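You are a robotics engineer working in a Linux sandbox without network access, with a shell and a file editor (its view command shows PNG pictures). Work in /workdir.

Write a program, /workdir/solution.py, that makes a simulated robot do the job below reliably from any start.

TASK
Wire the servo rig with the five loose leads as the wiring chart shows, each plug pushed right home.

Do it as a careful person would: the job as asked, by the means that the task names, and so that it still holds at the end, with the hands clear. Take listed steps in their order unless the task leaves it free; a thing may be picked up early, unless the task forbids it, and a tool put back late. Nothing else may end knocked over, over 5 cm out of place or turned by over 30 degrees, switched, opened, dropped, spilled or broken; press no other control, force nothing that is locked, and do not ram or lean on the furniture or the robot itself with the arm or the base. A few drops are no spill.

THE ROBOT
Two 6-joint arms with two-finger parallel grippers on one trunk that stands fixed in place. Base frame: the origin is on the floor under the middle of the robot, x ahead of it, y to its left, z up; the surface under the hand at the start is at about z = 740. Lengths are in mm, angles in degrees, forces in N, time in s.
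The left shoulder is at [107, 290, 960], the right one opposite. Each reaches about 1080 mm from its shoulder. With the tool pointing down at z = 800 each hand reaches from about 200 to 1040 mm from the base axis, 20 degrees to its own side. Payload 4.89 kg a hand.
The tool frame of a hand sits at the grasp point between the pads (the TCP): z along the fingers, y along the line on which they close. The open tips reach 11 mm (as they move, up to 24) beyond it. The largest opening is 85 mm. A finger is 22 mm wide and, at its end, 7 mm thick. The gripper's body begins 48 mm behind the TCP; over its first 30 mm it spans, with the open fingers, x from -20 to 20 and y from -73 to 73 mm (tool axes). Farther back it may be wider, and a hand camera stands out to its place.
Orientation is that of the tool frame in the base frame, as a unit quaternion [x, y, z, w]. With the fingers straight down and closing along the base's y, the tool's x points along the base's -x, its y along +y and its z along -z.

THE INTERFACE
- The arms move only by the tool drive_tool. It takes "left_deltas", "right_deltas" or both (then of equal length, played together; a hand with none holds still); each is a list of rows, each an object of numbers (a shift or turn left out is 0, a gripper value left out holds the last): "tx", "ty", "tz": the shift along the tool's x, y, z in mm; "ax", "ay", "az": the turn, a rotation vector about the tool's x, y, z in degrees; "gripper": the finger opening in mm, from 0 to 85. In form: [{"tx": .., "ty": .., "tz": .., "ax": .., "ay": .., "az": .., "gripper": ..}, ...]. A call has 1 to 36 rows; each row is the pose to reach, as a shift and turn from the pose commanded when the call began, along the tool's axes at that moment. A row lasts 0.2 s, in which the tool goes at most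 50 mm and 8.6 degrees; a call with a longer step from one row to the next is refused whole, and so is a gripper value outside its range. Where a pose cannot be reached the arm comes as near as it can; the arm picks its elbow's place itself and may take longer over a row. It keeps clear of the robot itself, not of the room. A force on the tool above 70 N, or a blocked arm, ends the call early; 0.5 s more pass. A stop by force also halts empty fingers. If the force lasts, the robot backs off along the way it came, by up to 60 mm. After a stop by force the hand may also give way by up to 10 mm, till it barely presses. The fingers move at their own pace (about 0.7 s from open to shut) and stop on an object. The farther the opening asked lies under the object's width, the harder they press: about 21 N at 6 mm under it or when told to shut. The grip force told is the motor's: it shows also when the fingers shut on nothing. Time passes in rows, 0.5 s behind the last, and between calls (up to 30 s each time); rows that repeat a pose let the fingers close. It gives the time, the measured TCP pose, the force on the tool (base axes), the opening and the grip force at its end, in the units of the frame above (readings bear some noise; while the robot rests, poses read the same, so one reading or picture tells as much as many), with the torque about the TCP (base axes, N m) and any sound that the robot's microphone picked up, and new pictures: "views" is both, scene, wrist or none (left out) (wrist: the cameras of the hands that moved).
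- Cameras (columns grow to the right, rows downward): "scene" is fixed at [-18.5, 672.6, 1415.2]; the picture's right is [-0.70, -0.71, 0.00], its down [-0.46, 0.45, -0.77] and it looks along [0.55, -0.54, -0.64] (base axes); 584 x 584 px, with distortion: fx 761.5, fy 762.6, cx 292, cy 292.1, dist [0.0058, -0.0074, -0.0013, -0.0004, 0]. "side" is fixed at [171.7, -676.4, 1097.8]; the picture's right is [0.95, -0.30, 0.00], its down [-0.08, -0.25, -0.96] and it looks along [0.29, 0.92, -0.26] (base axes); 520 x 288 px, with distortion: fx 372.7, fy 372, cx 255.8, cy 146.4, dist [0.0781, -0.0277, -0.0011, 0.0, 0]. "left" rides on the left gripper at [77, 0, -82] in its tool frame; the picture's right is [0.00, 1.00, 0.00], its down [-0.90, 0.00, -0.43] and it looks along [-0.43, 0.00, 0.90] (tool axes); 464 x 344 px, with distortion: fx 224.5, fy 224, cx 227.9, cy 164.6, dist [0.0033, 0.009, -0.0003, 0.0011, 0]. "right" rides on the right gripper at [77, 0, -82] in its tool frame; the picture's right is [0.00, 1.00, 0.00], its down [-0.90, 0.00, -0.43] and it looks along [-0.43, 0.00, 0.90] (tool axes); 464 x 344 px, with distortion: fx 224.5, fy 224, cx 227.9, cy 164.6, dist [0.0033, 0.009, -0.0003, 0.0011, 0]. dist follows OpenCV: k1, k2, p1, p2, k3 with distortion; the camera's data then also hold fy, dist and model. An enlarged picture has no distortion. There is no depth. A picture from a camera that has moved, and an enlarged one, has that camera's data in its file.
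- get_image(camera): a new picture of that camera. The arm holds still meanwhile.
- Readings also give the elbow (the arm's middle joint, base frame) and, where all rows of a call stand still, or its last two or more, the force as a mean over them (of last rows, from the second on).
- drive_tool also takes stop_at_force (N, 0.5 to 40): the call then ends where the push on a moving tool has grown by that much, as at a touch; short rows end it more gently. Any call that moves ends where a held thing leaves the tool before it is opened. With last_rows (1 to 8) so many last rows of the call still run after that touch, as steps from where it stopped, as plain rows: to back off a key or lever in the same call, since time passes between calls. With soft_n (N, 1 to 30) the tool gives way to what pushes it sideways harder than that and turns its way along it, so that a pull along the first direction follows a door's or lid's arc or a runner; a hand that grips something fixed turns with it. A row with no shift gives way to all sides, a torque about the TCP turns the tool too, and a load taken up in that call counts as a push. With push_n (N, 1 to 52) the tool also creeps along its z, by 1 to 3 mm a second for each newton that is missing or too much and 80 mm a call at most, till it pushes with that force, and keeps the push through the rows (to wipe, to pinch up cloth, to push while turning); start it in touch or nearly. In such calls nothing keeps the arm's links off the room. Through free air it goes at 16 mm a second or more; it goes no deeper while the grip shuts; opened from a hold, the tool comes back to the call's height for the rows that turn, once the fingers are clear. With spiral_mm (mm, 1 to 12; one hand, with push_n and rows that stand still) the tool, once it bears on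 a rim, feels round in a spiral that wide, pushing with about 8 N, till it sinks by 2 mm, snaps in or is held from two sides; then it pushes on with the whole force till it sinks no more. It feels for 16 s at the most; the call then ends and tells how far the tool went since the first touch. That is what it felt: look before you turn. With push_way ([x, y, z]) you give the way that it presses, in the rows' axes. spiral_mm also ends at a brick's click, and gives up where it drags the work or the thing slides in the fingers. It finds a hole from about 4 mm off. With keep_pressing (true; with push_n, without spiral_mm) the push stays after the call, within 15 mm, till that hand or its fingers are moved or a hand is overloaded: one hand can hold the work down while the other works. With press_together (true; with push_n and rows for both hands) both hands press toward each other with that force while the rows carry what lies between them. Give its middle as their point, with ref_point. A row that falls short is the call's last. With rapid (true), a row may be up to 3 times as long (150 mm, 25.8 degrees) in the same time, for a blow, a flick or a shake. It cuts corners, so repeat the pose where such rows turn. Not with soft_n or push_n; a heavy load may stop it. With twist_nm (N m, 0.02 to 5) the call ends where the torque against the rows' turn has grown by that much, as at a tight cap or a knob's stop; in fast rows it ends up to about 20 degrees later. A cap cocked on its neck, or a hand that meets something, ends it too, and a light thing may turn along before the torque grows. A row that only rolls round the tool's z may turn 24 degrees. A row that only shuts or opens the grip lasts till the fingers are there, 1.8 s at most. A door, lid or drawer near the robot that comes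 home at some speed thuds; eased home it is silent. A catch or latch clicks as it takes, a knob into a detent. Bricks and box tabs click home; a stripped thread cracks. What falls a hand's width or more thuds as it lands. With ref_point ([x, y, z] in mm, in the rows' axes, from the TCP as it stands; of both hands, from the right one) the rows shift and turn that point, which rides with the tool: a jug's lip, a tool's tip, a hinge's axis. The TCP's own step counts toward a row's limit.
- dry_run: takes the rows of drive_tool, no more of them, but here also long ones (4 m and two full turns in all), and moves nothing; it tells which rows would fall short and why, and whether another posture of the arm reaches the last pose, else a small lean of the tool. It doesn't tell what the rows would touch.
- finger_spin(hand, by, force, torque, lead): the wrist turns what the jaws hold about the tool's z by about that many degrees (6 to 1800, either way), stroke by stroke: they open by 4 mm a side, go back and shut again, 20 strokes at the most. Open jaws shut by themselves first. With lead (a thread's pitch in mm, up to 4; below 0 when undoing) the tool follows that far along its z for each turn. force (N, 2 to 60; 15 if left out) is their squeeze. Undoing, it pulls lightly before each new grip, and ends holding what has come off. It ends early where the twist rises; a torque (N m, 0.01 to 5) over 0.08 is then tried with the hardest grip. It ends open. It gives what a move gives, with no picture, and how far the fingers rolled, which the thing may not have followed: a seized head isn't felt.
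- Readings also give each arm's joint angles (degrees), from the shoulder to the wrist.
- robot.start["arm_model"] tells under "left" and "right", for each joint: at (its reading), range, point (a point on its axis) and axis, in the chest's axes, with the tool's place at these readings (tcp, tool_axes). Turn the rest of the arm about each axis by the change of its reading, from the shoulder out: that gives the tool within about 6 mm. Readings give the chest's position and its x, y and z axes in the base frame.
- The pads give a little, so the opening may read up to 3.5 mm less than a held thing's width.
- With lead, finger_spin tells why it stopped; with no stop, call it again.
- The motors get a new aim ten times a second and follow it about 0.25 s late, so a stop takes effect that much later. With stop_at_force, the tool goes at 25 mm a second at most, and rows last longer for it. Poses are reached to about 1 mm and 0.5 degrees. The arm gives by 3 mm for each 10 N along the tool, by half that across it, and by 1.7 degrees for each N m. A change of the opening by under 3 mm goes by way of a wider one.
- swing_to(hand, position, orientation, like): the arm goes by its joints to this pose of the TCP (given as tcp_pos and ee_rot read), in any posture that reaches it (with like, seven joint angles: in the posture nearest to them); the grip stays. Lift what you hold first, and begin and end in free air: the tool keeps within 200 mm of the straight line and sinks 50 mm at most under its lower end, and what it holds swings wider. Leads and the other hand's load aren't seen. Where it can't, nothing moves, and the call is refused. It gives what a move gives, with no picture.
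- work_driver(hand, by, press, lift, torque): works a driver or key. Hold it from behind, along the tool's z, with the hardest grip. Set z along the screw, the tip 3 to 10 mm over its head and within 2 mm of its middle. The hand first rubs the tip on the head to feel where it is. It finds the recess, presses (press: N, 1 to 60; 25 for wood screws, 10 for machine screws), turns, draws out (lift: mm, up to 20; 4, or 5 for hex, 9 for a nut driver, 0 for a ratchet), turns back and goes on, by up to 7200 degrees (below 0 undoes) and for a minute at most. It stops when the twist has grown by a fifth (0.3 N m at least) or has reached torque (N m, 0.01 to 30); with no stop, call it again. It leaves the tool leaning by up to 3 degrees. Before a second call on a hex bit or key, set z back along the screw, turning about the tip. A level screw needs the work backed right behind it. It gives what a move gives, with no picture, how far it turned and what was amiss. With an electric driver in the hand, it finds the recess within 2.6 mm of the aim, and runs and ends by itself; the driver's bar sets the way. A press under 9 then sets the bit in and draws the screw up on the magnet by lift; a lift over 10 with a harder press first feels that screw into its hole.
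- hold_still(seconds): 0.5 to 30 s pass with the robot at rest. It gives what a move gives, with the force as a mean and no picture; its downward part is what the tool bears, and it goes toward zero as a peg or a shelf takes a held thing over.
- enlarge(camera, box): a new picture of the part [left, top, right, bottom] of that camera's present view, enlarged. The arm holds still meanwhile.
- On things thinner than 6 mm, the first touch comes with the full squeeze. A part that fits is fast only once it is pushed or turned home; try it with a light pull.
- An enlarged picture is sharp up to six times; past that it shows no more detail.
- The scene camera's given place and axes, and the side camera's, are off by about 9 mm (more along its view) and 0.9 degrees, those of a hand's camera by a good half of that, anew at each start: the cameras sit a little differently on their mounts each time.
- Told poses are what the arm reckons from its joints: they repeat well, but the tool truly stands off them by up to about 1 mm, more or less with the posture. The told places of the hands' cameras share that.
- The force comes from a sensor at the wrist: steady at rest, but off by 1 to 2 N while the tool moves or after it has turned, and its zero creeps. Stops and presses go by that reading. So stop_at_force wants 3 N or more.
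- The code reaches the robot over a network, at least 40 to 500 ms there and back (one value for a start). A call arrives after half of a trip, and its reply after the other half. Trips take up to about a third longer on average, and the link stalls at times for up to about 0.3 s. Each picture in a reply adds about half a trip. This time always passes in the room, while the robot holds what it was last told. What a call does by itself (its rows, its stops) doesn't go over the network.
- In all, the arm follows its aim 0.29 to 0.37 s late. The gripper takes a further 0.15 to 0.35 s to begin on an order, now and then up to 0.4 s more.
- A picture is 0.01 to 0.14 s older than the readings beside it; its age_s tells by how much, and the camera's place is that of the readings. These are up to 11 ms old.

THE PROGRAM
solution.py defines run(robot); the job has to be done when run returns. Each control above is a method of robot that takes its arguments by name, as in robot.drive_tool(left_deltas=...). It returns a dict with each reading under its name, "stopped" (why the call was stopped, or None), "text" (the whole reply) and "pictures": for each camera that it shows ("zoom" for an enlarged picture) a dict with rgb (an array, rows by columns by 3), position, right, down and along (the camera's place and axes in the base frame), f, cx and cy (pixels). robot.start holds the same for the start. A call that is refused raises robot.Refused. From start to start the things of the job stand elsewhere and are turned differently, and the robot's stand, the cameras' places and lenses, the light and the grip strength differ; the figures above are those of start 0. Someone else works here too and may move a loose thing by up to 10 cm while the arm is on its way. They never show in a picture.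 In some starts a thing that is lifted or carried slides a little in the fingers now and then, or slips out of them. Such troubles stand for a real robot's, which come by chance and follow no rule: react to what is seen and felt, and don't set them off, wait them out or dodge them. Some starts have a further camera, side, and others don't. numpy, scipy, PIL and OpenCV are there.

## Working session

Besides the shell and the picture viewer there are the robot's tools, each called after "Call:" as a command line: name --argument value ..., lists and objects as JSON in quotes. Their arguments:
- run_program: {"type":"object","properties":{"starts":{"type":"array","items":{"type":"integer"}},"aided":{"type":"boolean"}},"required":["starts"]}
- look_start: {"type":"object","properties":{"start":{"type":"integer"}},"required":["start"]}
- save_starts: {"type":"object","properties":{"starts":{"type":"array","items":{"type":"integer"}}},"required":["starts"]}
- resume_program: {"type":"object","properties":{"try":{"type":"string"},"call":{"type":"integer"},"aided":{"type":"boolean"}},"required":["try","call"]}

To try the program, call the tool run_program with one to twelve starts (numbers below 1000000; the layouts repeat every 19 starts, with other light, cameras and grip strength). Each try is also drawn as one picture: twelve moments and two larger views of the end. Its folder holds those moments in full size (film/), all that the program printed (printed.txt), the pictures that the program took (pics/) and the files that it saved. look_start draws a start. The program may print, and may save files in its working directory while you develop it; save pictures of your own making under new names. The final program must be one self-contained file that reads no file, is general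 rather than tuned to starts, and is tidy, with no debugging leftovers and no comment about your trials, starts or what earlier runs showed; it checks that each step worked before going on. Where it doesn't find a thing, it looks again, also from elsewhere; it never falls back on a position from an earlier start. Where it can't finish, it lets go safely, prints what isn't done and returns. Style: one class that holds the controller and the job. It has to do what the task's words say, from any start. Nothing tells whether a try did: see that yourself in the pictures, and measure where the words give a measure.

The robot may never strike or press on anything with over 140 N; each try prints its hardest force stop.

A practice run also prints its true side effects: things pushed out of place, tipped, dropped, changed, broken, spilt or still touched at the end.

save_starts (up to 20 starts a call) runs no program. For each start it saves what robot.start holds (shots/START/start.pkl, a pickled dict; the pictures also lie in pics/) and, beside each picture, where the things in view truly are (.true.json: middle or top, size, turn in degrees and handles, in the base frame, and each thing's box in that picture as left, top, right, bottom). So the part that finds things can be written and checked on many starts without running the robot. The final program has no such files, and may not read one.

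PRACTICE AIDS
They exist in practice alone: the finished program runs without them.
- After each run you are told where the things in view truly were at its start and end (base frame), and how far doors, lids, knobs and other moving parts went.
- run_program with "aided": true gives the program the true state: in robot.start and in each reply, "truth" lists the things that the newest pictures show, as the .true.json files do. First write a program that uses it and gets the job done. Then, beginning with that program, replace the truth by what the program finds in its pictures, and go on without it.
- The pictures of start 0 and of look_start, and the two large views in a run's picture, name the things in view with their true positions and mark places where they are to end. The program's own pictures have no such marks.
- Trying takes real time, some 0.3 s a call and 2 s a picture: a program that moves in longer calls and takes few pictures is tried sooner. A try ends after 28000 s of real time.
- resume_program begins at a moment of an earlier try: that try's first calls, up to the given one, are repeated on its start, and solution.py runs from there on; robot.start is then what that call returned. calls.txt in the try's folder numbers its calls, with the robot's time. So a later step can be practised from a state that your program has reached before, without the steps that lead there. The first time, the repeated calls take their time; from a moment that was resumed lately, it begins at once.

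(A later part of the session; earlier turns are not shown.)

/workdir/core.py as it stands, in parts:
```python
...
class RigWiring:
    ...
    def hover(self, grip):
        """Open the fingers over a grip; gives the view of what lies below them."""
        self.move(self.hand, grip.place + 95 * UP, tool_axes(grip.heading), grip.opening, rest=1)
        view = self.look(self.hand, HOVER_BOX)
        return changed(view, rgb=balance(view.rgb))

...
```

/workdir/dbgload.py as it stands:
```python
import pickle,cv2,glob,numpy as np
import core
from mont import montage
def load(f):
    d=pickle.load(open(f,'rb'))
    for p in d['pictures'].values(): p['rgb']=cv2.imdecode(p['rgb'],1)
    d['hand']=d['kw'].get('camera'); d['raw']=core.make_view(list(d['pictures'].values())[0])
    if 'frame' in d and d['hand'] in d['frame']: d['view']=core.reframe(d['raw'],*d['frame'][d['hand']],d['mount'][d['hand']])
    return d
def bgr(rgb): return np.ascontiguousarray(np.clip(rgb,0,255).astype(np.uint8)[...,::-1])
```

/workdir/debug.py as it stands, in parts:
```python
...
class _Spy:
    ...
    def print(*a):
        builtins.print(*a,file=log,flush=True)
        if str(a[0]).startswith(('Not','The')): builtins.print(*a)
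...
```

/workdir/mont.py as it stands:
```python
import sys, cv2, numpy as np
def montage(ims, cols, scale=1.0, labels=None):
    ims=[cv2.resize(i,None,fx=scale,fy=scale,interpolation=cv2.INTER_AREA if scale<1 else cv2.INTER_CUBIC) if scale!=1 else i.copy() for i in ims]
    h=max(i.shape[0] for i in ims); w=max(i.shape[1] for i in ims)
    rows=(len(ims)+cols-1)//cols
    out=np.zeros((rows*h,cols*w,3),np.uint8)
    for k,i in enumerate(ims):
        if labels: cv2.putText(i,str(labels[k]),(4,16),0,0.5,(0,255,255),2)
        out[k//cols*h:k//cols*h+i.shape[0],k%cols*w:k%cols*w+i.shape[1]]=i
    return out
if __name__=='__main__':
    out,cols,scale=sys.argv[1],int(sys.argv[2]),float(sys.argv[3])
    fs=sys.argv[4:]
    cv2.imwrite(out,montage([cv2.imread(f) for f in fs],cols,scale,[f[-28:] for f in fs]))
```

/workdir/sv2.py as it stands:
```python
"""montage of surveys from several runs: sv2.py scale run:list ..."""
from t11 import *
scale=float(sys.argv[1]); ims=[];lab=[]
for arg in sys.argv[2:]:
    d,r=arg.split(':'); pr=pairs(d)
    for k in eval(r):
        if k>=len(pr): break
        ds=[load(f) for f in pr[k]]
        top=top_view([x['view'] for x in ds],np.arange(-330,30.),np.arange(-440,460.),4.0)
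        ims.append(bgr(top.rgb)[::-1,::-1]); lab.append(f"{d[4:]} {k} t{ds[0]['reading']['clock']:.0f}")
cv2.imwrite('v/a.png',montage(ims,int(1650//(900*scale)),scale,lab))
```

Call:
run_program --starts '[19,24,28,29,30,32,34,35,36,37,41,50]' --aided true

```text
start 19: the program ran to its end; ended at 628 s after 376 calls; force stops 0; side effects: none; picture: runs/020_start19/film.png
truly, at the start (base frame, mm): yellow lead middle [371.0, 213.0, 743.0]; yellow plug middle [470.0, 283.0, 747.0], turned -82.0 degrees; yellow plug middle [485.0, 174.0, 747.0], turned -83.0 degrees; red lead middle [391.0, 393.0, 743.0]; red plug middle [491.0, 400.0, 747.0], turned -106.0 degrees; red plug middle [471.0, 333.0, 747.0], turned -106.0 degrees; blue lead middle [373.0, 142.0, 745.0]; blue plug middle [469.0, 123.0, 747.0], turned -124.0 degrees; blue plug middle [433.0, 62.0, 747.0], turned -121.0 degrees; blue lead middle [275.0, -11.0, 743.0]; blue plug middle [366.0, 29.0, 747.0], turned -87.0 degrees; blue plug middle [370.0, -41.0, 747.0], turned -87.0 degrees; blue lead middle [366.0, -129.0, 743.0]; blue plug middle [463.0, -106.0, 747.0], turned -97.0 degrees; blue plug middle [455.0, -175.0, 747.0], turned -97.0 degrees; rig stop button middle [598.0, 435.0, 813.0], slid to -0.0 (shut 0.0, open 5.0)
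truly, at the end (base frame, mm): yellow lead middle [449.0, 333.0, 755.0]; yellow plug middle [547.0, 435.0, 769.0], turned -90.0 degrees; yellow plug middle [547.0, 230.0, 770.0], turned -90.0 degrees; red lead middle [462.0, 276.0, 757.0]; red plug middle [547.0, 336.0, 770.0], turned -92.0 degrees; red plug middle [547.0, 186.0, 770.0], turned -92.0 degrees; blue lead middle [456.0, 88.0, 756.0]; blue plug middle [546.0, 140.0, 770.0], turned -90.0 degrees; blue plug middle [546.0, 34.0, 770.0], turned -90.0 degrees; blue lead middle [455.0, -44.0, 756.0]; blue plug middle [546.0, -4.0, 770.0], turned -90.0 degrees; blue plug middle [546.0, -86.0, 770.0], turned -90.0 degrees; blue lead middle [455.0, -165.0, 756.0]; blue plug middle [546.0, -124.0, 770.0], turned -90.0 degrees; blue plug middle [546.0, -206.0, 770.0], turned -90.0 degrees; rig stop button middle [598.0, 435.0, 813.0], slid to -0.0 (shut 0.0, open 5.0)
truly, parts that move: rig stop button slides from 0 (shut) to 5 (open) mm: -0 at the start, -0 to -0 on the way, -0 at the end
The rig is wired as the chart shows.

start 24: the program ran to its end; ended at 628 s after 327 calls; force stops 1, the hardest at 70 N; side effects: none; picture: runs/020_start24/film.png
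truly, at the start (base frame, mm): yellow lead middle [312.0, 143.0, 743.0]; yellow plug middle [427.0, 179.0, 747.0], turned -100.0 degrees; yellow plug middle [408.0, 70.0, 747.0], turned -100.0 degrees; red lead middle [363.0, 248.0, 743.0]; red plug middle [444.0, 307.0, 747.0], turned -74.0 degrees; red plug middle [463.0, 239.0, 747.0], turned -74.0 degrees; blue lead middle [390.0, 12.0, 743.0]; blue plug middle [487.0, 34.0, 747.0], turned -98.0 degrees; blue plug middle [477.0, -36.0, 747.0], turned -98.0 degrees; blue lead middle [379.0, -147.0, 743.0]; blue plug middle [478.0, -139.0, 747.0], turned -106.0 degrees; blue plug middle [459.0, -206.0, 747.0], turned -106.0 degrees; blue lead middle [299.0, -186.0, 744.0]; blue plug middle [394.0, -153.0, 747.0], turned -92.0 degrees; blue plug middle [389.0, -224.0, 747.0], turned -91.0 degrees; rig stop button middle [548.0, 335.0, 813.0], slid to -0.0 (shut 0.0, open 5.0)
truly, at the end (base frame, mm): yellow lead middle [399.0, 235.0, 754.0]; yellow plug middle [497.0, 335.0, 769.0], turned -90.0 degrees; yellow plug middle [497.0, 130.0, 771.0], turned -90.0 degrees; red lead middle [410.0, 160.0, 754.0]; red plug middle [497.0, 235.0, 769.0], turned -90.0 degrees; red plug middle [497.0, 85.0, 770.0], turned -90.0 degrees; blue lead middle [405.0, -14.0, 757.0]; blue plug middle [496.0, 40.0, 770.0], turned -90.0 degrees; blue plug middle [496.0, -66.0, 770.0], turned -90.0 degrees; blue lead middle [405.0, -145.0, 755.0]; blue plug middle [496.0, -104.0, 770.0], turned -90.0 degrees; blue plug middle [496.0, -186.0, 770.0], turned -90.0 degrees; blue lead middle [405.0, -265.0, 756.0]; blue plug middle [496.0, -224.0, 770.0], turned -90.0 degrees; blue plug middle [496.0, -306.0, 770.0], turned -90.0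 degrees; rig stop button middle [548.0, 335.0, 813.0], slid to -0.0 (shut 0.0, open 5.0)
truly, parts that move: rig stop button slides from 0 (shut) to 5 (open) mm: -0 at the start, -0 to -0 on the way, -0 at the end
The rig is wired as the chart shows.

start 28: the program ran to its end; ended at 565 s after 329 calls; force stops 0; side effects: none; picture: runs/020_start28/film.png
truly, at the start (base frame, mm): yellow lead middle [353.0, 166.0, 743.0]; yellow plug middle [463.0, 224.0, 747.0], turned -89.0 degrees; yellow plug middle [458.0, 114.0, 747.0], turned -86.0 degrees; red lead middle [371.0, 315.0, 743.0]; red plug middle [446.0, 381.0, 747.0], turned -69.0 degrees; red plug middle [471.0, 315.0, 747.0], turned -69.0 degrees; blue lead middle [339.0, 94.0, 745.0]; blue plug middle [421.0, 59.0, 747.0], turned -138.0 degrees; blue plug middle [400.0, 11.0, 747.0], turned -129.0 degrees; blue lead middle [302.0, -74.0, 743.0]; blue plug middle [401.0, -80.0, 747.0], turned -114.0 degrees; blue plug middle [372.0, -144.0, 747.0], turned -114.0 degrees; blue lead middle [307.0, -209.0, 743.0]; blue plug middle [405.0, -230.0, 747.0], turned -123.0 degrees; blue plug middle [366.0, -289.0, 747.0], turned -123.0 degrees; rig stop button middle [548.0, 385.0, 813.0], slid to -0.0 (shut 0.0, open 5.0)
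truly, at the end (base frame, mm): yellow lead middle [399.0, 282.0, 754.0]; yellow plug middle [497.0, 385.0, 770.0], turned -90.0 degrees; yellow plug middle [497.0, 180.0, 770.0], turned -90.0 degrees; red lead middle [410.0, 211.0, 755.0]; red plug middle [497.0, 285.0, 770.0], turned -90.0 degrees; red plug middle [497.0, 135.0, 770.0], turned -90.0 degrees; blue lead middle [406.0, 37.0, 756.0]; blue plug middle [496.0, 90.0, 770.0], turned -90.0 degrees; blue plug middle [496.0, -16.0, 770.0], turned -90.0 degrees; blue lead middle [405.0, -95.0, 756.0]; blue plug middle [496.0, -54.0, 770.0], turned -90.0 degrees; blue plug middle [496.0, -136.0, 770.0], turned -90.0 degrees; blue lead middle [405.0, -215.0, 756.0]; blue plug middle [496.0, -174.0, 770.0], turned -90.0 degrees; blue plug middle [496.0, -256.0, 770.0], turned -90.0 degrees; rig stop button middle [548.0, 385.0, 813.0], slid to -0.0 (shut 0.0, open 5.0)
truly, parts that move: rig stop button slides from 0 (shut) to 5 (open) mm: -0 at the start, -0 to -0 on the way, -0 at the end
The rig is wired as the chart shows.

start 29: the program ran to its end; ended at 533 s after 301 calls; force stops 0; side effects: none; picture: runs/020_start29/film.png
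truly, at the start (base frame, mm): yellow lead middle [462.0, 91.0, 748.0]; yellow plug middle [526.0, 191.0, 747.0], turned -59.0 degrees; yellow plug middle [582.0, 96.0, 747.0], turned -59.0 degrees; red lead middle [399.0, 359.0, 743.0]; red plug middle [494.0, 389.0, 747.0], turned -93.0 degrees; red plug middle [491.0, 319.0, 747.0], turned -93.0 degrees; blue lead middle [363.0, 101.0, 743.0]; blue plug middle [447.0, 154.0, 747.0], turned -78.0 degrees; blue plug middle [461.0, 86.0, 747.0], turned -78.0 degrees; blue lead middle [444.0, -148.0, 743.0]; blue plug middle [520.0, -84.0, 747.0], turned -71.0 degrees; blue plug middle [543.0, -150.0, 747.0], turned -71.0 degrees; blue lead middle [449.0, -295.0, 743.0]; blue plug middle [506.0, -214.0, 747.0], turned -56.0 degrees; blue plug middle [546.0, -272.0, 747.0], turned -56.0 degrees; rig stop button middle [648.0, 385.0, 813.0], slid to -0.0 (shut 0.0, open 5.0)
truly, at the end (base frame, mm): yellow lead middle [500.0, 282.0, 757.0]; yellow plug middle [597.0, 385.0, 770.0], turned -90.0 degrees; yellow plug middle [597.0, 180.0, 770.0], turned -90.0 degrees; red lead middle [509.0, 210.0, 758.0]; red plug middle [597.0, 285.0, 770.0], turned -90.0 degrees; red plug middle [597.0, 135.0, 770.0], turned -90.0 degrees; blue lead middle [506.0, 38.0, 755.0]; blue plug middle [596.0, 90.0, 770.0], turned -90.0 degrees; blue plug middle [596.0, -16.0, 770.0], turned -90.0 degrees; blue lead middle [505.0, -95.0, 755.0]; blue plug middle [596.0, -54.0, 770.0], turned -90.0 degrees; blue plug middle [596.0, -136.0, 770.0], turned -90.0 degrees; blue lead middle [505.0, -215.0, 755.0]; blue plug middle [596.0, -174.0, 770.0], turned -90.0 degrees; blue plug middle [596.0, -256.0, 770.0], turned -90.0 degrees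; rig stop button middle [648.0, 385.0, 813.0], slid to -0.0 (shut 0.0, open 5.0)
truly, parts that move: rig stop button slides from 0 (shut) to 5 (open) mm: -0 at the start, -0 to -0 on the way, -0 at the end
The rig is wired as the chart shows.

start 30: the program ran to its end; ended at 494 s after 301 calls; force stops 0; side effects: none; picture: runs/020_start30/film.png
truly, at the start (base frame, mm): yellow lead middle [354.0, 139.0, 743.0]; yellow plug middle [455.0, 206.0, 747.0], turned -84.0 degrees; yellow plug middle [468.0, 96.0, 747.0], turned -84.0 degrees; red lead middle [305.0, 258.0, 743.0]; red plug middle [388.0, 315.0, 747.0], turned -76.0 degrees; red plug middle [405.0, 246.0, 747.0], turned -76.0 degrees; blue lead middle [300.0, -60.0, 743.0]; blue plug middle [356.0, 22.0, 747.0], turned -55.0 degrees; blue plug middle [396.0, -36.0, 747.0], turned -55.0 degrees; blue lead middle [381.0, -98.0, 743.0]; blue plug middle [480.0, -72.0, 747.0], turned -105.0 degrees; blue plug middle [461.0, -139.0, 747.0], turned -105.0 degrees; blue lead middle [275.0, -203.0, 743.0]; blue plug middle [368.0, -168.0, 747.0], turned -90.0 degrees; blue plug middle [368.0, -238.0, 747.0], turned -90.0 degrees; rig stop button middle [548.0, 335.0, 813.0], slid to -0.0 (shut 0.0, open 5.0)
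truly, at the end (base frame, mm): yellow lead middle [399.0, 231.0, 753.0]; yellow plug middle [497.0, 335.0, 769.0], turned -90.0 degrees; yellow plug middle [497.0, 130.0, 770.0], turned -90.0 degrees; red lead middle [409.0, 160.0, 758.0]; red plug middle [497.0, 235.0, 770.0], turned -90.0 degrees; red plug middle [497.0, 85.0, 769.0], turned -90.0 degrees; blue lead middle [406.0, -13.0, 756.0]; blue plug middle [496.0, 40.0, 770.0], turned -90.0 degrees; blue plug middle [496.0, -66.0, 770.0], turned -90.0 degrees; blue lead middle [409.0, -159.0, 756.0]; blue plug middle [496.0, -104.0, 770.0], turned -90.0 degrees; blue plug middle [496.0, -186.0, 770.0], turned -90.0 degrees; blue lead middle [405.0, -266.0, 756.0]; blue plug middle [496.0, -224.0, 770.0], turned -90.0 degrees; blue plug middle [496.0, -306.0, 770.0], turned -90.0 degrees; rig stop button middle [548.0, 335.0, 813.0], slid to -0.0 (shut 0.0, open 5.0)
truly, parts that move: rig stop button slides from 0 (shut) to 5 (open) mm: -0 at the start, -0 to -0 on the way, -0 at the end
The rig is wired as the chart shows.

start 32: the program ran to its end; ended at 699 s after 388 calls; force stops 0; side effects: none; picture: runs/020_start32/film.png
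truly, at the start (base frame, mm): yellow lead middle [310.0, 115.0, 744.0]; yellow plug middle [411.0, 183.0, 747.0], turned -84.0 degrees; yellow plug middle [424.0, 73.0, 747.0], turned -83.0 degrees; red lead middle [360.0, 314.0, 743.0]; red plug middle [451.0, 356.0, 747.0], turned -86.0 degrees; red plug middle [456.0, 286.0, 747.0], turned -86.0 degrees; blue lead middle [358.0, 44.0, 743.0]; blue plug middle [456.0, 27.0, 747.0], turned -120.0 degrees; blue plug middle [420.0, -33.0, 747.0], turned -120.0 degrees; blue lead middle [327.0, -157.0, 743.0]; blue plug middle [414.0, -109.0, 747.0], turned -82.0 degrees; blue plug middle [424.0, -179.0, 747.0], turned -82.0 degrees; blue lead middle [314.0, -306.0, 743.0]; blue plug middle [387.0, -239.0, 747.0], turned -68.0 degrees; blue plug middle [413.0, -303.0, 747.0], turned -68.0 degrees; rig stop button middle [548.0, 335.0, 813.0], slid to -0.0 (shut 0.0, open 5.0)
truly, at the end (base frame, mm): yellow lead middle [400.0, 228.0, 754.0]; yellow plug middle [497.0, 335.0, 770.0], turned -90.0 degrees; yellow plug middle [497.0, 130.0, 770.0], turned -90.0 degrees; red lead middle [374.0, 304.0, 751.0]; red plug middle [497.0, 235.0, 770.0], turned -90.0 degrees; red plug middle [233.0, 291.0, 747.0], turned 112.0 degrees; blue lead middle [406.0, -13.0, 756.0]; blue plug middle [496.0, 40.0, 770.0], turned -90.0 degrees; blue plug middle [496.0, -66.0, 770.0], turned -90.0 degrees; blue lead middle [405.0, -146.0, 756.0]; blue plug middle [496.0, -104.0, 770.0], turned -90.0 degrees; blue plug middle [496.0, -186.0, 770.0], turned -90.0 degrees; blue lead middle [405.0, -265.0, 756.0]; blue plug middle [496.0, -224.0, 770.0], turned -90.0 degrees; blue plug middle [496.0, -306.0, 770.0], turned -90.0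 degrees; rig stop button middle [548.0, 335.0, 813.0], slid to -0.0 (shut 0.0, open 5.0)
truly, parts that move: rig stop button slides from 0 (shut) to 5 (open) mm: -0 at the start, -0 to -0 on the way, -0 at the end
Not done: no plug is home in CONTROLLER POWER.

start 34: the program ran to its end; ended at 522 s after 298 calls; force stops 0; side effects: none; picture: runs/020_start34/film.png
truly, at the start (base frame, mm): yellow lead middle [333.0, 121.0, 744.0]; yellow plug middle [435.0, 189.0, 747.0], turned -82.0 degrees; yellow plug middle [445.0, 77.0, 747.0], turned -84.0 degrees; red lead middle [378.0, 227.0, 743.0]; red plug middle [435.0, 308.0, 747.0], turned -55.0 degrees; red plug middle [476.0, 251.0, 747.0], turned -55.0 degrees; blue lead middle [354.0, -12.0, 743.0]; blue plug middle [445.0, 30.0, 747.0], turned -86.0 degrees; blue plug middle [450.0, -40.0, 747.0], turned -86.0 degrees; blue lead middle [381.0, -177.0, 743.0]; blue plug middle [469.0, -130.0, 747.0], turned -82.0 degrees; blue plug middle [478.0, -200.0, 747.0], turned -82.0 degrees; blue lead middle [310.0, -339.0, 743.0]; blue plug middle [387.0, -275.0, 747.0], turned -71.0 degrees; blue plug middle [410.0, -341.0, 747.0], turned -71.0 degrees; pliers middle [789.0, -327.0, 748.0], turned -12.0 degrees
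truly, at the end (base frame, mm): yellow lead middle [399.0, 231.0, 754.0]; yellow plug middle [497.0, 335.0, 770.0], turned -90.0 degrees; yellow plug middle [497.0, 130.0, 770.0], turned -90.0 degrees; red lead middle [409.0, 161.0, 757.0]; red plug middle [497.0, 235.0, 770.0], turned -90.0 degrees; red plug middle [497.0, 85.0, 769.0], turned -90.0 degrees; blue lead middle [406.0, -13.0, 756.0]; blue plug middle [496.0, 40.0, 770.0], turned -90.0 degrees; blue plug middle [496.0, -66.0, 770.0], turned -90.0 degrees; blue lead middle [405.0, -145.0, 756.0]; blue plug middle [496.0, -104.0, 770.0], turned -90.0 degrees; blue plug middle [496.0, -186.0, 770.0], turned -90.0 degrees; blue lead middle [405.0, -265.0, 756.0]; blue plug middle [496.0, -224.0, 770.0], turned -90.0 degrees; blue plug middle [496.0, -306.0, 770.0], turned -90.0 degrees; rig stop button middle [548.0, 335.0, 813.0], slid to -0.0 (shut 0.0, open 5.0)
truly, parts that move: rig stop button slides from 0 (shut) to 5 (open) mm: -0 at the start, -0 to -0 on the way, -0 at the end
The rig is wired as the chart shows.

start 35: the program ran to its end; ended at 614 s after 332 calls; force stops 0; side effects: none; picture: runs/020_start35/film.png
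truly, at the start (base frame, mm): yellow lead middle [348.0, 106.0, 744.0]; yellow plug middle [448.0, 182.0, 747.0], turned -85.0 degrees; yellow plug middle [458.0, 72.0, 747.0], turned -85.0 degrees; red lead middle [356.0, 362.0, 743.0]; red plug middle [449.0, 399.0, 747.0], turned -89.0 degrees; red plug middle [451.0, 329.0, 747.0], turned -89.0 degrees; blue lead middle [252.0, 128.0, 743.0]; blue plug middle [340.0, 174.0, 747.0], turned -83.0 degrees; blue plug middle [349.0, 105.0, 747.0], turned -83.0 degrees; blue lead middle [231.0, -103.0, 743.0]; blue plug middle [298.0, -30.0, 747.0], turned -63.0 degrees; blue plug middle [330.0, -93.0, 747.0], turned -63.0 degrees; blue lead middle [244.0, -221.0, 743.0]; blue plug middle [334.0, -179.0, 747.0], turned -85.0 degrees; blue plug middle [340.0, -248.0, 747.0], turned -85.0 degrees; rig stop button middle [548.0, 385.0, 813.0], slid to -0.0 (shut 0.0, open 5.0)
truly, at the end (base frame, mm): yellow lead middle [400.0, 275.0, 754.0]; yellow plug middle [497.0, 385.0, 770.0], turned -90.0 degrees; yellow plug middle [497.0, 180.0, 770.0], turned -90.0 degrees; red lead middle [410.0, 210.0, 755.0]; red plug middle [497.0, 285.0, 770.0], turned -90.0 degrees; red plug middle [497.0, 135.0, 770.0], turned -90.0 degrees; blue plug middle [496.0, 90.0, 770.0], turned -90.0 degrees; blue plug middle [496.0, -16.0, 770.0], turned -90.0 degrees; blue lead middle [405.0, -95.0, 756.0]; blue plug middle [496.0, -54.0, 770.0], turned -90.0 degrees; blue plug middle [496.0, -136.0, 770.0], turned -90.0 degrees; blue lead middle [404.0, -214.0, 754.0]; blue plug middle [496.0, -174.0, 769.0], turned -90.0 degrees; blue plug middle [496.0, -256.0, 769.0], turned -90.0 degrees; rig stop button middle [548.0, 385.0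, 813.0], slid to -0.0 (shut 0.0, open 5.0)
truly, parts that move: rig stop button slides from 0 (shut) to 5 (open) mm: -0 at the start, -0 to -0 on the way, -0 at the end
The rig is wired as the chart shows.

start 36: the program ran to its end; ended at 541 s after 296 calls; force stops 0; side effects: none; picture: runs/020_start36/film.png
truly, at the start (base frame, mm): yellow lead middle [355.0, 161.0, 743.0]; yellow plug middle [470.0, 197.0, 747.0], turned -99.0 degrees; yellow plug middle [452.0, 89.0, 747.0], turned -99.0 degrees; red lead middle [371.0, 272.0, 743.0]; red plug middle [438.0, 346.0, 747.0], turned -62.0 degrees; red plug middle [470.0, 284.0, 747.0], turned -62.0 degrees; blue lead middle [345.0, -57.0, 743.0]; blue plug middle [395.0, 29.0, 747.0], turned -51.0 degrees; blue plug middle [439.0, -26.0, 747.0], turned -51.0 degrees; blue lead middle [295.0, -212.0, 743.0]; blue plug middle [363.0, -139.0, 747.0], turned -64.0 degrees; blue plug middle [394.0, -202.0, 747.0], turned -64.0 degrees; blue lead middle [295.0, -299.0, 743.0]; blue plug middle [387.0, -263.0, 747.0], turned -89.0 degrees; blue plug middle [388.0, -333.0, 747.0], turned -89.0 degrees; rig stop button middle [548.0, 335.0, 813.0], slid to -0.0 (shut 0.0, open 5.0)
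truly, at the end (base frame, mm): yellow lead middle [399.0, 231.0, 754.0]; yellow plug middle [497.0, 335.0, 770.0], turned -90.0 degrees; yellow plug middle [497.0, 130.0, 770.0], turned -90.0 degrees; red lead middle [409.0, 160.0, 758.0]; red plug middle [497.0, 235.0, 770.0], turned -90.0 degrees; red plug middle [497.0, 85.0, 770.0], turned -90.0 degrees; blue lead middle [406.0, -13.0, 756.0]; blue plug middle [496.0, 40.0, 770.0], turned -90.0 degrees; blue plug middle [496.0, -66.0, 770.0], turned -90.0 degrees; blue lead middle [405.0, -145.0, 756.0]; blue plug middle [496.0, -104.0, 770.0], turned -90.0 degrees; blue plug middle [496.0, -186.0, 770.0], turned -90.0 degrees; blue lead middle [405.0, -265.0, 756.0]; blue plug middle [496.0, -224.0, 770.0], turned -90.0 degrees; blue plug middle [496.0, -306.0, 770.0], turned -90.0 degrees; rig stop button middle [548.0, 335.0, 813.0], slid to -0.0 (shut 0.0, open 5.0)
truly, parts that move: rig stop button slides from 0 (shut) to 5 (open) mm: -0 at the start, -0 to -0 on the way, -0 at the end
The rig is wired as the chart shows.

start 37: the program ran to its end; ended at 624 s after 315 calls; force stops 0; side effects: none; picture: runs/020_start37/film.png
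truly, at the start (base frame, mm): yellow lead middle [351.0, 156.0, 743.0]; yellow plug middle [462.0, 203.0, 747.0], turned -94.0 degrees; yellow plug middle [454.0, 93.0, 747.0], turned -94.0 degrees; red lead middle [326.0, 342.0, 743.0]; red plug middle [426.0, 342.0, 747.0], turned -111.0 degrees; red plug middle [402.0, 277.0, 747.0], turned -110.0 degrees; blue lead middle [380.0, -23.0, 743.0]; blue plug middle [464.0, 29.0, 747.0], turned -79.0 degrees; blue plug middle [478.0, -40.0, 747.0], turned -79.0 degrees; blue lead middle [364.0, -156.0, 743.0]; blue plug middle [449.0, -103.0, 747.0], turned -78.0 degrees; blue plug middle [463.0, -171.0, 747.0], turned -78.0 degrees; blue lead middle [331.0, -314.0, 743.0]; blue plug middle [422.0, -273.0, 747.0], turned -87.0 degrees; blue plug middle [426.0, -343.0, 747.0], turned -87.0 degrees; rig stop button middle [548.0, 335.0, 813.0], slid to -0.0 (shut 0.0, open 5.0)
truly, at the end (base frame, mm): yellow lead middle [399.0, 231.0, 754.0]; yellow plug middle [497.0, 335.0, 770.0], turned -90.0 degrees; yellow plug middle [497.0, 130.0, 770.0], turned -90.0 degrees; red lead middle [409.0, 161.0, 758.0]; red plug middle [497.0, 235.0, 770.0], turned -90.0 degrees; red plug middle [497.0, 85.0, 770.0], turned -90.0 degrees; blue lead middle [406.0, -15.0, 755.0]; blue plug middle [496.0, 40.0, 770.0], turned -90.0 degrees; blue plug middle [496.0, -66.0, 770.0], turned -90.0 degrees; blue lead middle [405.0, -144.0, 756.0]; blue plug middle [496.0, -104.0, 770.0], turned -90.0 degrees; blue plug middle [496.0, -186.0, 770.0], turned -90.0 degrees; blue lead middle [405.0, -264.0, 756.0]; blue plug middle [496.0, -224.0, 770.0], turned -90.0 degrees; blue plug middle [496.0, -306.0, 770.0], turned -90.0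 degrees; rig stop button middle [548.0, 335.0, 813.0], slid to -0.0 (shut 0.0, open 5.0)
truly, parts that move: rig stop button slides from 0 (shut) to 5 (open) mm: -0 at the start, -0 to -0 on the way, -0 at the end
The rig is wired as the chart shows.

start 41: the program ran to its end; ended at 707 s after 411 calls; force stops 0; side effects: none; picture: runs/020_start41/film.png
truly, at the start (base frame, mm): yellow lead middle [354.0, 120.0, 743.0]; yellow plug middle [468.0, 160.0, 747.0], turned -98.0 degrees; yellow plug middle [453.0, 51.0, 747.0], turned -98.0 degrees; red lead middle [433.0, 308.0, 743.0]; red plug middle [533.0, 307.0, 747.0], turned -110.0 degrees; red plug middle [509.0, 242.0, 747.0], turned -110.0 degrees; blue lead middle [413.0, -70.0, 743.0]; blue plug middle [481.0, 3.0, 747.0], turned -63.0 degrees; blue plug middle [512.0, -60.0, 747.0], turned -63.0 degrees; blue lead middle [295.0, -141.0, 743.0]; blue plug middle [384.0, -97.0, 747.0], turned -85.0 degrees; blue plug middle [391.0, -167.0, 747.0], turned -85.0 degrees; blue lead middle [361.0, -263.0, 743.0]; blue plug middle [461.0, -259.0, 747.0], turned -108.0 degrees; blue plug middle [439.0, -326.0, 747.0], turned -108.0 degrees; rig stop button middle [598.0, 335.0, 813.0], slid to -0.0 (shut 0.0, open 5.0)
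truly, at the end (base frame, mm): yellow lead middle [449.0, 232.0, 753.0]; yellow plug middle [547.0, 335.0, 770.0], turned -90.0 degrees; yellow plug middle [547.0, 130.0, 769.0], turned -90.0 degrees; red lead middle [460.0, 161.0, 754.0]; red plug middle [547.0, 235.0, 769.0], turned -90.0 degrees; red plug middle [547.0, 85.0, 770.0], turned -90.0 degrees; blue lead middle [456.0, -14.0, 755.0]; blue plug middle [546.0, 40.0, 770.0], turned -90.0 degrees; blue plug middle [546.0, -66.0, 770.0], turned -90.0 degrees; blue lead middle [455.0, -149.0, 756.0]; blue plug middle [546.0, -104.0, 770.0], turned -90.0 degrees; blue plug middle [546.0, -186.0, 770.0], turned -90.0 degrees; blue lead middle [455.0, -265.0, 755.0]; blue plug middle [546.0, -224.0, 770.0], turned -90.0 degrees; blue plug middle [546.0, -306.0, 770.0], turned -90.0 degrees; rig stop button middle [598.0, 335.0, 813.0], slid to -0.0 (shut 0.0, open 5.0)
truly, parts that move: rig stop button slides from 0 (shut) to 5 (open) mm: -0 at the start, -0 to -0 on the way, -0 at the end
The rig is wired as the chart shows.

start 50: the program ran to its end; ended at 608 s after 339 calls; force stops 0; side effects: none; picture: runs/020_start50/film.png
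truly, at the start (base frame, mm): yellow lead middle [299.0, 125.0, 744.0]; yellow plug middle [418.0, 149.0, 747.0], turned -106.0 degrees; yellow plug middle [389.0, 43.0, 747.0], turned -106.0 degrees; red lead middle [351.0, 197.0, 743.0]; red plug middle [414.0, 274.0, 747.0], turned -60.0 degrees; red plug middle [449.0, 213.0, 747.0], turned -60.0 degrees; blue lead middle [289.0, -45.0, 743.0]; blue plug middle [378.0, -1.0, 747.0], turned -85.0 degrees; blue plug middle [385.0, -71.0, 747.0], turned -85.0 degrees; blue lead middle [286.0, -221.0, 744.0]; blue plug middle [376.0, -179.0, 747.0], turned -86.0 degrees; blue plug middle [382.0, -249.0, 747.0], turned -86.0 degrees; blue lead middle [327.0, -255.0, 743.0]; blue plug middle [418.0, -216.0, 747.0], turned -87.0 degrees; blue plug middle [422.0, -285.0, 747.0], turned -87.0 degrees; rig stop button middle [548.0, 285.0, 813.0], slid to -0.0 (shut 0.0, open 5.0)
truly, at the end (base frame, mm): yellow lead middle [399.0, 181.0, 754.0]; yellow plug middle [497.0, 285.0, 770.0], turned -90.0 degrees; yellow plug middle [497.0, 80.0, 770.0], turned -90.0 degrees; red lead middle [409.0, 110.0, 758.0]; red plug middle [497.0, 185.0, 770.0], turned -90.0 degrees; red plug middle [497.0, 35.0, 770.0], turned -90.0 degrees; blue lead middle [406.0, -62.0, 755.0]; blue plug middle [496.0, -10.0, 770.0], turned -90.0 degrees; blue plug middle [496.0, -116.0, 770.0], turned -90.0 degrees; blue lead middle [405.0, -195.0, 756.0]; blue plug middle [496.0, -154.0, 770.0], turned -90.0 degrees; blue plug middle [496.0, -236.0, 770.0], turned -90.0 degrees; blue lead middle [405.0, -315.0, 755.0]; blue plug middle [496.0, -274.0, 770.0], turned -90.0 degrees; blue plug middle [496.0, -356.0, 770.0], turned -90.0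 degrees; rig stop button middle [548.0, 285.0, 813.0], slid to -0.0 (shut 0.0, open 5.0)
truly, parts that move: rig stop button slides from 0 (shut) to 5 (open) mm: -0 at the start, -0 to -0 on the way, -0 at the end
The rig is wired as the chart shows.
```

```bash
cd /workdir && export OMP_NUM_THREADS=1 && python3 lg.py runs/020_start*; grep -v "^  push\|^  down\|^  check" runs/020_start32/log.txt | tail -60 | cut -c1-150;  python3 sv2.py 0.45 "020_start32:range(0,24)"
```

```text
020_start19 WIN EOUT CPOWER> SOUT EIN [high] BAT STOP> STOP [slide 4.0] CSTOP> CPOWER [high] CBUS SIN CSTOP> STOP(s1.5) [slide 2.1] CSTOP [The rig is wired as]
020_start24 EOUT> CBUS> STOP CSTOP> [high] CPOWER BAT CSTOP SIN CBUS SOUT EIN WIN EOUT [The rig is wired as]
020_start28 SOUT CPOWER> EIN EOUT CBUS> WIN BAT STOP CSTOP [chk CSTOP 1.4] CPOWER(s3.7) SIN [survey: blue margin 23 [30,] CBUS [chk STOP 1.5] [The rig is wired as]
020_start29 STOP> EIN SOUT EOUT WIN CSTOP CPOWER BAT [high] STOP [high] CBUS SIN [The rig is wired as]
020_start30 STOP> WIN EOUT CSTOP CPOWER [chk CPOWER 1.6] BAT STOP [high] [chk STOP 1.5] EIN SOUT SIN CBUS [chk CPOWER 1.5] [The rig is wired as]
020_start32 CPOWER> [survey: blue margin 999 [23,] EIN SOUT [high] EOUT WIN BAT STOP SIN CSTOP> CBUS CSTOP CPOWER>!NF [pull] CPOWER>!NF [pull] CPOWER>!NF [pull] CPOWER>!NF [pull] CPOWER>!NF [pull] CPOWER>!NF [pull] CPOWER>!NF [pull] CPOWER>!NF [pull] CPOWER>!NF [pull] CPOWER>!NF [pull] CPOWER>!NF [pull] CPOWER>!NF [pull] CPOWER>!NF [pull] [Not done: no plug is]
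020_start34 STOP> EIN SOUT EOUT WIN CSTOP SIN CBUS CPOWER BAT STOP [The rig is wired as]
020_start35 STOP> EOUT WIN [chk WIN 1.6] EIN [survey: blue margin 25 [30,] SOUT CPOWER BAT CSTOP STOP [down 13.6] STOP [down 16.0] STOP!NF [pull] [w 2.6] STOP [high] [slide 1.9] SIN [chk WIN 1.8] CBUS [The rig is wired as]
020_start36 [survey: blue margin 22 [15,] STOP> CSTOP CPOWER BAT STOP SIN CBUS EIN SOUT [high] EOUT WIN [The rig is wired as]
020_start37 STOP> SOUT EIN EOUT WIN CBUS> CSTOP CPOWER BAT STOP SIN CBUS [The rig is wired as]
020_start41 CPOWER> EOUT WIN [high] BAT STOP> EIN> CPOWER [slide -1.0] CSTOP [chk CSTOP 1.4] STOP [chk STOP 1.4] SIN CBUS [high] EIN> EIN SOUT(r0.6)(s1.5) [chk SOUT 2.1] SOUT [nosnap] [chk SOUT inf] [survey: blue margin 19 [29,] SOUT [slide -3.6] SOUT [The rig is wired as]
020_start50 STOP> EIN> CBUS SIN [high] EOUT> WIN EOUT [high] CSTOP CPOWER BAT STOP EIN [down 3.7] SOUT EIN [The rig is wired as]
  width 16.0
  slide -0.1 [ 0.1  0.1 -0.5]
  ranked [(10.1, 'CONTROLLER STOP'), (12.6, 'CONTROLLER STOP>'), (12.7, 'CONTROLLER STOP>')]
460 CONTROLLER STOP  [-100.  252.   -0.] grip 3 2.0 28 room 7.6 snag 0.0 
  hover [ 0.8  0.3  0.  -0.1  0. ] 1.0
  width 16.0
  slide 0.3 [ 0.2 -0.2 -0.9]
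  ranked [(2.5, 'CONTROLLER POWER>'), (2.5, 'CONTROLLER POWER>'), (4.0, 'CONTROLLER POWER>')]
499 CONTROLLER POWER > [-276.  291. -158.] grip 3 2.0 28 room 30.6 snag 0.0 NOT FREE
  pull 6 [-233.  309.    0.] 24 to [-156.  343.] -1
  width 16.0
  ranked [(3.5, 'CONTROLLER POWER>'), (3.5, 'CONTROLLER POWER>'), (3.5, 'CONTROLLER POWER>')]
513 CONTROLLER POWER > [-276.  291. -158.] grip 3 2.0 28 room 31.6 snag 0.0 NOT FREE
  pull 6 [-232.  309.    0.] 24 to [-155.  343.] -1
  width 16.0
  ranked [(4.5, 'CONTROLLER POWER>'), (4.5, 'CONTROLLER POWER>'), (4.5, 'CONTROLLER POWER>')]
528 CONTROLLER POWER > [-276.  291. -158.] grip 3 2.0 28 room 31.4 snag 0.0 NOT FREE
  pull 6 [-232.  309.    0.] 23 to [-154.  342.] 0
  width 16.0
  ranked [(5.5, 'CONTROLLER POWER>'), (5.5, 'CONTROLLER POWER>'), (7.0, 'CONTROLLER POWER>')]
544 CONTROLLER POWER > [-276.  291. -158.] grip 3 2.0 28 room 31.1 snag 0.0 NOT FREE
  pull 6 [-233.  308.    0.] 24 to [-155.  343.] -1
  width 16.0
  ranked [(6.5, 'CONTROLLER POWER>'), (6.5, 'CONTROLLER POWER>'), (6.5, 'CONTROLLER POWER>')]
560 CONTROLLER POWER > [-276.  291. -158.] grip 3 2.0 28 room 31.7 snag 0.0 NOT FREE
  pull 6 [-232.  309.    0.] 21 to [-152.  339.] 0
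  width 16.0
  ranked [(7.5, 'CONTROLLER POWER>'), (7.5, 'CONTROLLER POWER>'), (9.0, 'CONTROLLER POWER>')]
574 CONTROLLER POWER > [-276.  291. -158.] grip 3 2.0 28 room 31.2 snag 0.0 NOT FREE
  pull 6 [-233.  308.    0.] 24 to [-155.  343.] -1
  width 16.0
  ranked [(8.5, 'CONTROLLER POWER>'), (8.5, 'CONTROLLER POWER>'), (10.0, 'CONTROLLER POWER>')]
589 CONTROLLER POWER > [-276.  291. -158.] grip 3 2.0 28 room 30.6 snag 0.0 NOT FREE
  pull 6 [-233.  308.    0.] 24 to [-155.  343.] -1
  width 16.0
  ranked [(9.5, 'CONTROLLER POWER>'), (9.5, 'CONTROLLER POWER>'), (9.5, 'CONTROLLER POWER>')]
605 CONTROLLER POWER > [-276.  291. -158.] grip 3 2.0 28 room 30.6 snag 0.0 NOT FREE
  pull 6 [-233.  309.    0.] 24 to [-155.  343.] 0
  width 16.0
  ranked [(10.5, 'CONTROLLER POWER>'), (10.5, 'CONTROLLER POWER>'), (10.5, 'CONTROLLER POWER>')]
620 CONTROLLER POWER > [-276.  291. -158.] grip 3 2.0 28 room 31.9 snag 0.0 NOT FREE
  pull 6 [-232.  309.    0.] 21 to [-153.  339.] 1
  width 16.0
  ranked [(11.5, 'CONTROLLER POWER>'), (11.5, 'CONTROLLER POWER>'), (13.0, 'CONTROLLER POWER>')]
636 CONTROLLER POWER > [-276.  291. -158.] grip 3 2.0 28 room 30.7 snag 0.0 NOT FREE
  pull 6 [-233.  308.    0.] 24 to [-155.  343.] -1
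  width 16.0
  ranked [(12.5, 'CONTROLLER POWER>'), (12.5, 'CONTROLLER POWER>'), (12.5, 'CONTROLLER POWER>')]
652 CONTROLLER POWER > [-276.  291. -158.] grip 3 2.0 28 room 30.5 snag 0.0 NOT FREE
  pull 6 [-233.  308.    0.] 24 to [-155.  343.] -1
  width 16.0
  ranked [(13.5, 'CONTROLLER POWER>'), (13.5, 'CONTROLLER POWER>'), (15.0, 'CONTROLLER POWER>')]
667 CONTROLLER POWER > [-276.  291. -158.] grip 3 2.0 28 room 31.4 snag 0.0 NOT FREE
  pull 6 [-232.  308.    0.] 24 to [-155.  343.] -1
  width 16.0
  ranked [(14.5, 'CONTROLLER POWER>'), (14.5, 'CONTROLLER POWER>'), (14.5, 'CONTROLLER POWER>')]
684 CONTROLLER POWER > [-276.  291. -158.] grip 3 2.0 28 room 30.7 snag 0.0 NOT FREE
  pull 6 [-233.  309.    0.] 24 to [-155.  343.] -1
  width 16.0
Not done: no plug is home in CONTROLLER POWER.
```

View /workdir/v/a.png

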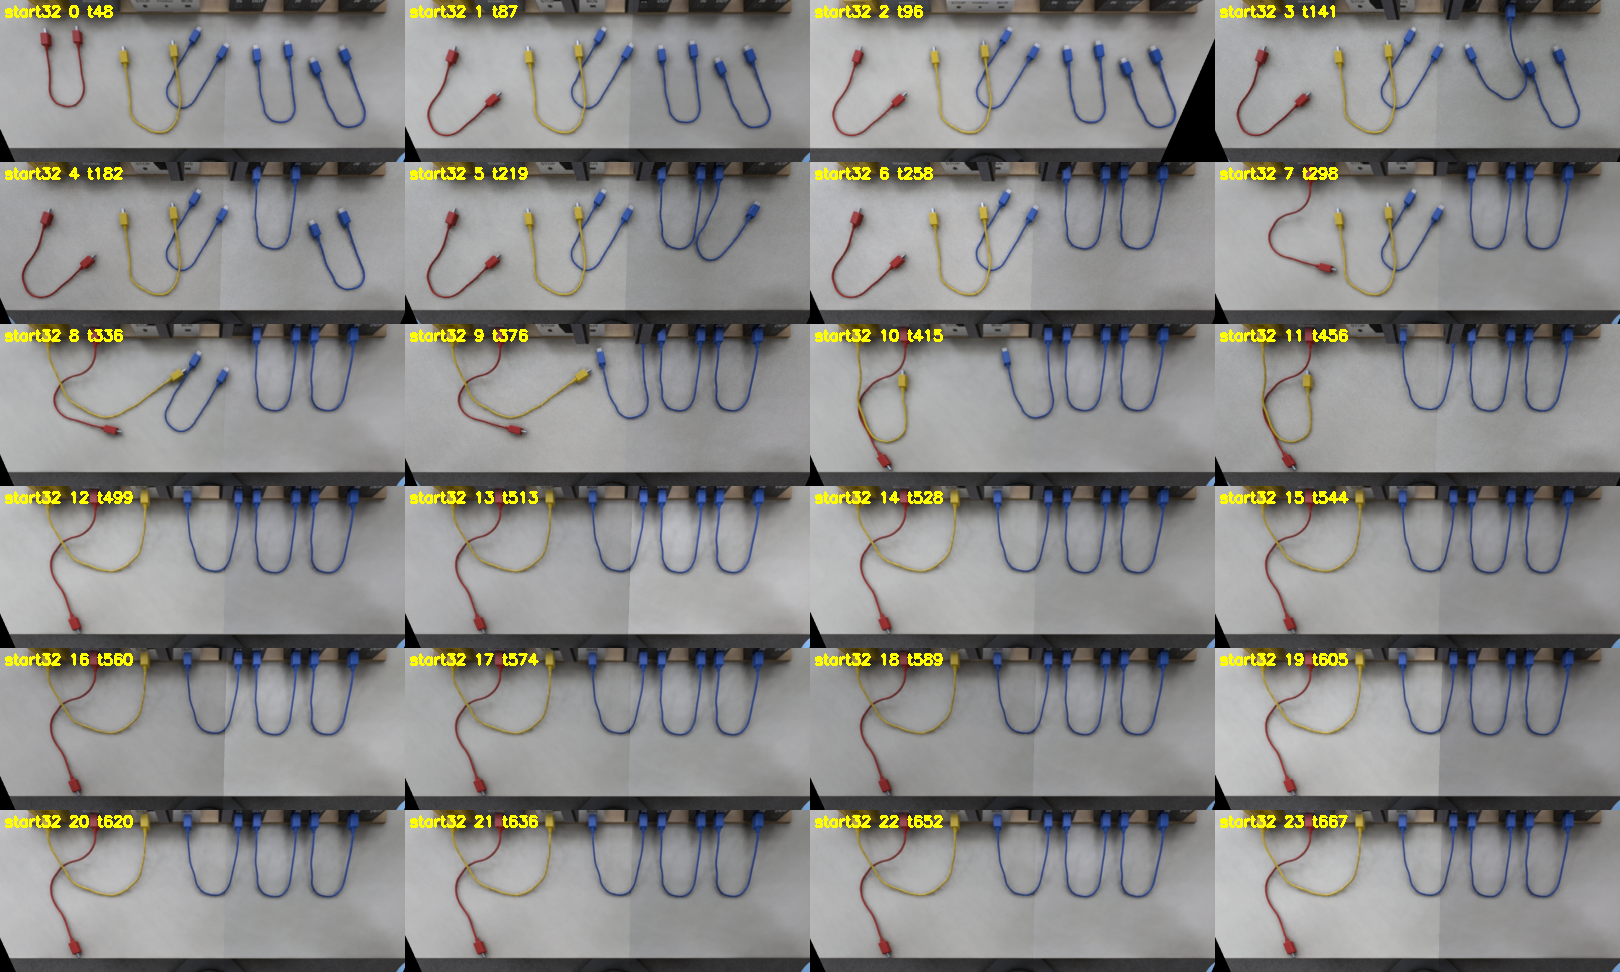

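```bash
cd /workdir && export OMP_NUM_THREADS=1 && python3 - <<'E'
from dbgload import *
import re
num=lambda f:int(f.split('/p')[-1].split('_')[0])
f=sorted(glob.glob('runs/020_start32/p*hover.pkl'),key=num)[-1]
x=load(f); print(f); print(x['text'][:900]); print(x['frame']['left'])
E
grep -B3 -A30 "down \[.*13.6\|down \[.* 13.6" runs/020_start35/log.txt | cut -c1-140; echo ----; grep -A32 "SHOULDER OUT .*room 0.6" runs/020_start41/log.txt | cut -c1-140; echo; head -30 runs/020_start24/log.txt | cut -c1-140; cat runs/020_start24/printed.txt; ls runs/020_start24/film
```

```text
runs/020_start32/p384_hover.pkl
2.89 times; it has an f, cx and cy of its own
(array([ 5.07583432e+02, -2.03957153e-01,  7.37953517e+02]), array([[ 0.99999948,  0.00101524,  0.        ],
       [-0.00101524,  0.99999948,  0.        ],
       [ 0.        ,  0.        ,  1.        ]]))
  ranked [(3.1, 'STOP'), (19.0, 'CONTROLLER BUS'), (23.3, 'SHOULDER IN')]
392 STOP  [-218.  231.   62.] grip 3 2.0 28 room 33.8 snag 0.0 
  hover [-0.1  1.1  0.   0.4  0. ] 1.0
  down [ 0.5 -0.1 13.6] [-0.   0.2  0.7]
  ranked [(4.1, 'STOP'), (18.9, 'CONTROLLER BUS'), (23.3, 'SHOULDER IN')]
410 STOP  [-218.  232.   62.] grip 3 2.0 28 room 33.9 snag 0.0 
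  hover [-0.5  1.1  0.   0.4  0. ] 1.0
  down [ 0.2 -0.1 16. ] [-0.2 -0.3  0.8]
  ranked [(5.1, 'STOP'), (18.9, 'CONTROLLER BUS'), (23.3, 'SHOULDER IN')]
426 STOP  [-218.  231.   62.] grip 3 2.0 28 room 33.7 snag 0.0 NOT FREE
  pull 5 [-238.  190.    0.] 71 to [-230.  151.] 10
  down [-0.3  0.3  0.2] [-0.4  0.2  0.9]
  width 2.6
  ranked [(6.1, 'STOP'), (10.4, 'SHOULDER IN'), (16.2, 'CONTROLLER BUS')]
453 STOP  [-222.  196.   78.] grip 3 2.0 28 room 30.6 snag 0.0 
  hover [-0.2  0.9  0.  -0.5  0. ] 1.0
  down [ 0.5 -0.4 -0.3] [-0.4  0.5  0.3]
  width 15.8
  high
  slide 1.9 [-1.   1.4  2. ]
  push -5.0 [-6.6  1.3 -0.5] [-6.9  4.4  2.7] 
  push 6.5 [-0.5  1.4 -0.3] [-24.6   5.2   7. ] heard: snap
  check STOP 1.0
  ranked [(2.6, 'SHOULDER IN'), (12.6, 'CONTROLLER BUS')]
494 SHOULDER IN  [-159.   54.    7.] grip 3 2.0 28 room 30.6 snag 0.0 
  hover [-0.   1.2  0.  -0.3  0. ] 1.0
  down [0.1 0.6 0.3] [-0.4  0.1 -0.2]
  width 15.8
  slide 0.7 [-0.  -0.2 -0.4]
  push -3.0 [-4.9  0.4 -0.1] [-7.   0.4  0.7] 
  push 6.5 [ 0.5  0.3 -0.1] [-19.2   0.7   3.8] heard: snap
  check SHOULDER IN 0.4
  check WRIST IN 1.8
  ranked [(1.2, 'CONTROLLER BUS')]
----
532 SHOULDER OUT  [-124.  -31.   50.] grip 3 2.0 22 room 0.6 snag 1.5 
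  hover [-1.   1.   0.   3.8  0. ] 1.0
  down [-0.2  0.3 -0.6] [-0.2  0.1 -0.4]
  width 15.8
  slide -0.3 [-0.   2.6 -0.8]
  push -3.0 [-5.2 -0.2 -0.8] [-7.4  2.  -1.8] 
  push 6.5 [-0.2  0.5 -0.2] [-19.9   2.2   2.2] heard: snap
  check SHOULDER OUT 2.1
566 SHOULDER OUT  [ -13. -104.    0.] grip 3 2.0 22 room 5.0 snag 0.0 
  hover [-2.2  0.4  0.   0.   0. ] 1.0
  down [ 0.3  0.4 -0.1] [ 0.5 -0.1 -0.8]
  width 15.8
  push -3.0 [-2.2  0.6  0. ] [ 2.7 -1.8 -0.3] 
  push 6.5 [-1.3  0.3  0.5] [-23.5  -2.3   5.3] 
  lay down at [-195.  -74.    7.   34.    0.]
  check SHOULDER OUT inf
survey: blue margin 19 [29, 23, 16]
  ranked [(1.1, 'SHOULDER OUT')]
602 SHOULDER OUT  [-181.  -66.   73.] grip 3 2.0 28 room 20.6 snag 0.0 
  hover [-0.5  0.1  0.   0.3  0. ] 1.0
  down [ 0.2 -0.5  0.4] [-0.3 -0.   0.2]
  width 15.8
  slide -3.6 [-0.6  1.9 -0.4]
  lay down at [-195.  -74.    7.   34.    0.]
  ranked [(2.1, 'SHOULDER OUT')]
638 SHOULDER OUT  [-191.  -72.   71.] grip 3 2.0 28 room 31.7 snag 0.0 
  hover [-0.3  0.6  0.   0.2  0. ] 1.0
  down [-0.1 -0.  -0.1] [ 0.1  0.2 -0.1]
  width 15.8
  slide -0.2 [-0.3  2.8 -0.2]
  push -3.0 [-5.1  0.2 -0.3] [-7.4  1.4  0.9] 
  push 6.5 [-0.1  0.3  0. ] [-21.1   3.4   4. ] heard: snap
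  check SHOULDER OUT 1.3

  ranked [(18.0, 'ELBOW OUT>'), (18.4, 'ELBOW OUT>'), (19.0, 'ELBOW OUT>')]
55 ELBOW OUT > [-114. -154.   -1.] grip 3 2.0 28 room 6.6 snag 0.0 
  hover [-1.   0.6  0.  -0.2  0. ] 1.0
  down [ 0.  -0.5 -0. ] [-0.4 -0.4  0. ]
  width 16.1
  lay down at [-220. -184.    7.   12.    0.]
  ranked [(14.1, 'CONTROLLER BUS>'), (14.5, 'CONTROLLER BUS>'), (14.9, 'SHOULDER IN>')]
101 CONTROLLER BUS > [-22.  34.  -8.] grip 5.5 2.0 28 room 6.0 snag 0.0 
  hover [ 0.1 -0.   0.   0.4  0. ] 1.0
  down [-0.  -0.4 -0.6] [-0.4 -0.4 -0.1]
  width 16.1
  lay down at [-195.   28.    7.   19.    0.]
  ranked [(10.8, 'STOP'), (11.0, 'SHOULDER OUT'), (11.1, 'CONTROLLER POWER>')]
142 STOP  [-84. 179.  -9.] grip 3 2.0 28 room 18.6 snag 0.0 
  hover [ 1.1  0.   0.  -0.7  0. ] 1.0
  down [ 0.3  0.1 -0.4] [0.  0.1 0.5]
  width 16.1
  slide 0.4 [0.5 0.3 0.1]
  push -5.0 [-6.1 -0.5 -0.7] [-3.2 -0.1 -0.9] 
  push 6.5 [ 0.7 -0.3 -0.3] [-20.3  -0.3   5. ] heard: snap
  check STOP 0.8
  ranked [(10.3, 'CONTROLLER STOP>'), (11.0, 'CONTROLLER STOP'), (11.5, 'CONTROLLER STOP>')]
194 CONTROLLER STOP > [-100.   76.  -57.] grip 3 2.0 28 room 34.4 snag 0.0 
  hover [-0.2 -0.3  0.  -0.2  0. ] 1.0
  down [-0.5 -0.2  0.4] [ 0.7 -0.2  0.3]
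  width 16.1
  lay down at [-220.  295.    7.  -12.    0.]
  high
  ranked [(7.8, 'CONTROLLER POWER'), (8.7, 'SHOULDER IN'), (9.0, 'SHOULDER OUT')]
231 CONTROLLER POWER  [-46. 239.  16.] grip 3 2.0 28 room 21.4 snag 0.0 
The rig is wired as the chart shows.
00_0s.png
01_23s.png
02_46s.png
03_88s.png
04_128s.png
05_179s.png
06_218s.png
07_271s.png
08_345s.png
09_433s.png
10_533s.png
11_628s.png
```

```bash
cd /workdir && export OMP_NUM_THREADS=1 && python3 sv2.py 0.45 "020_start35:range(8,16)" "020_start41:range(11,19)" "020_start50:[12,13,14,15]" "020_start24:[0,1,2,3]"
```

```text
(no output)
```

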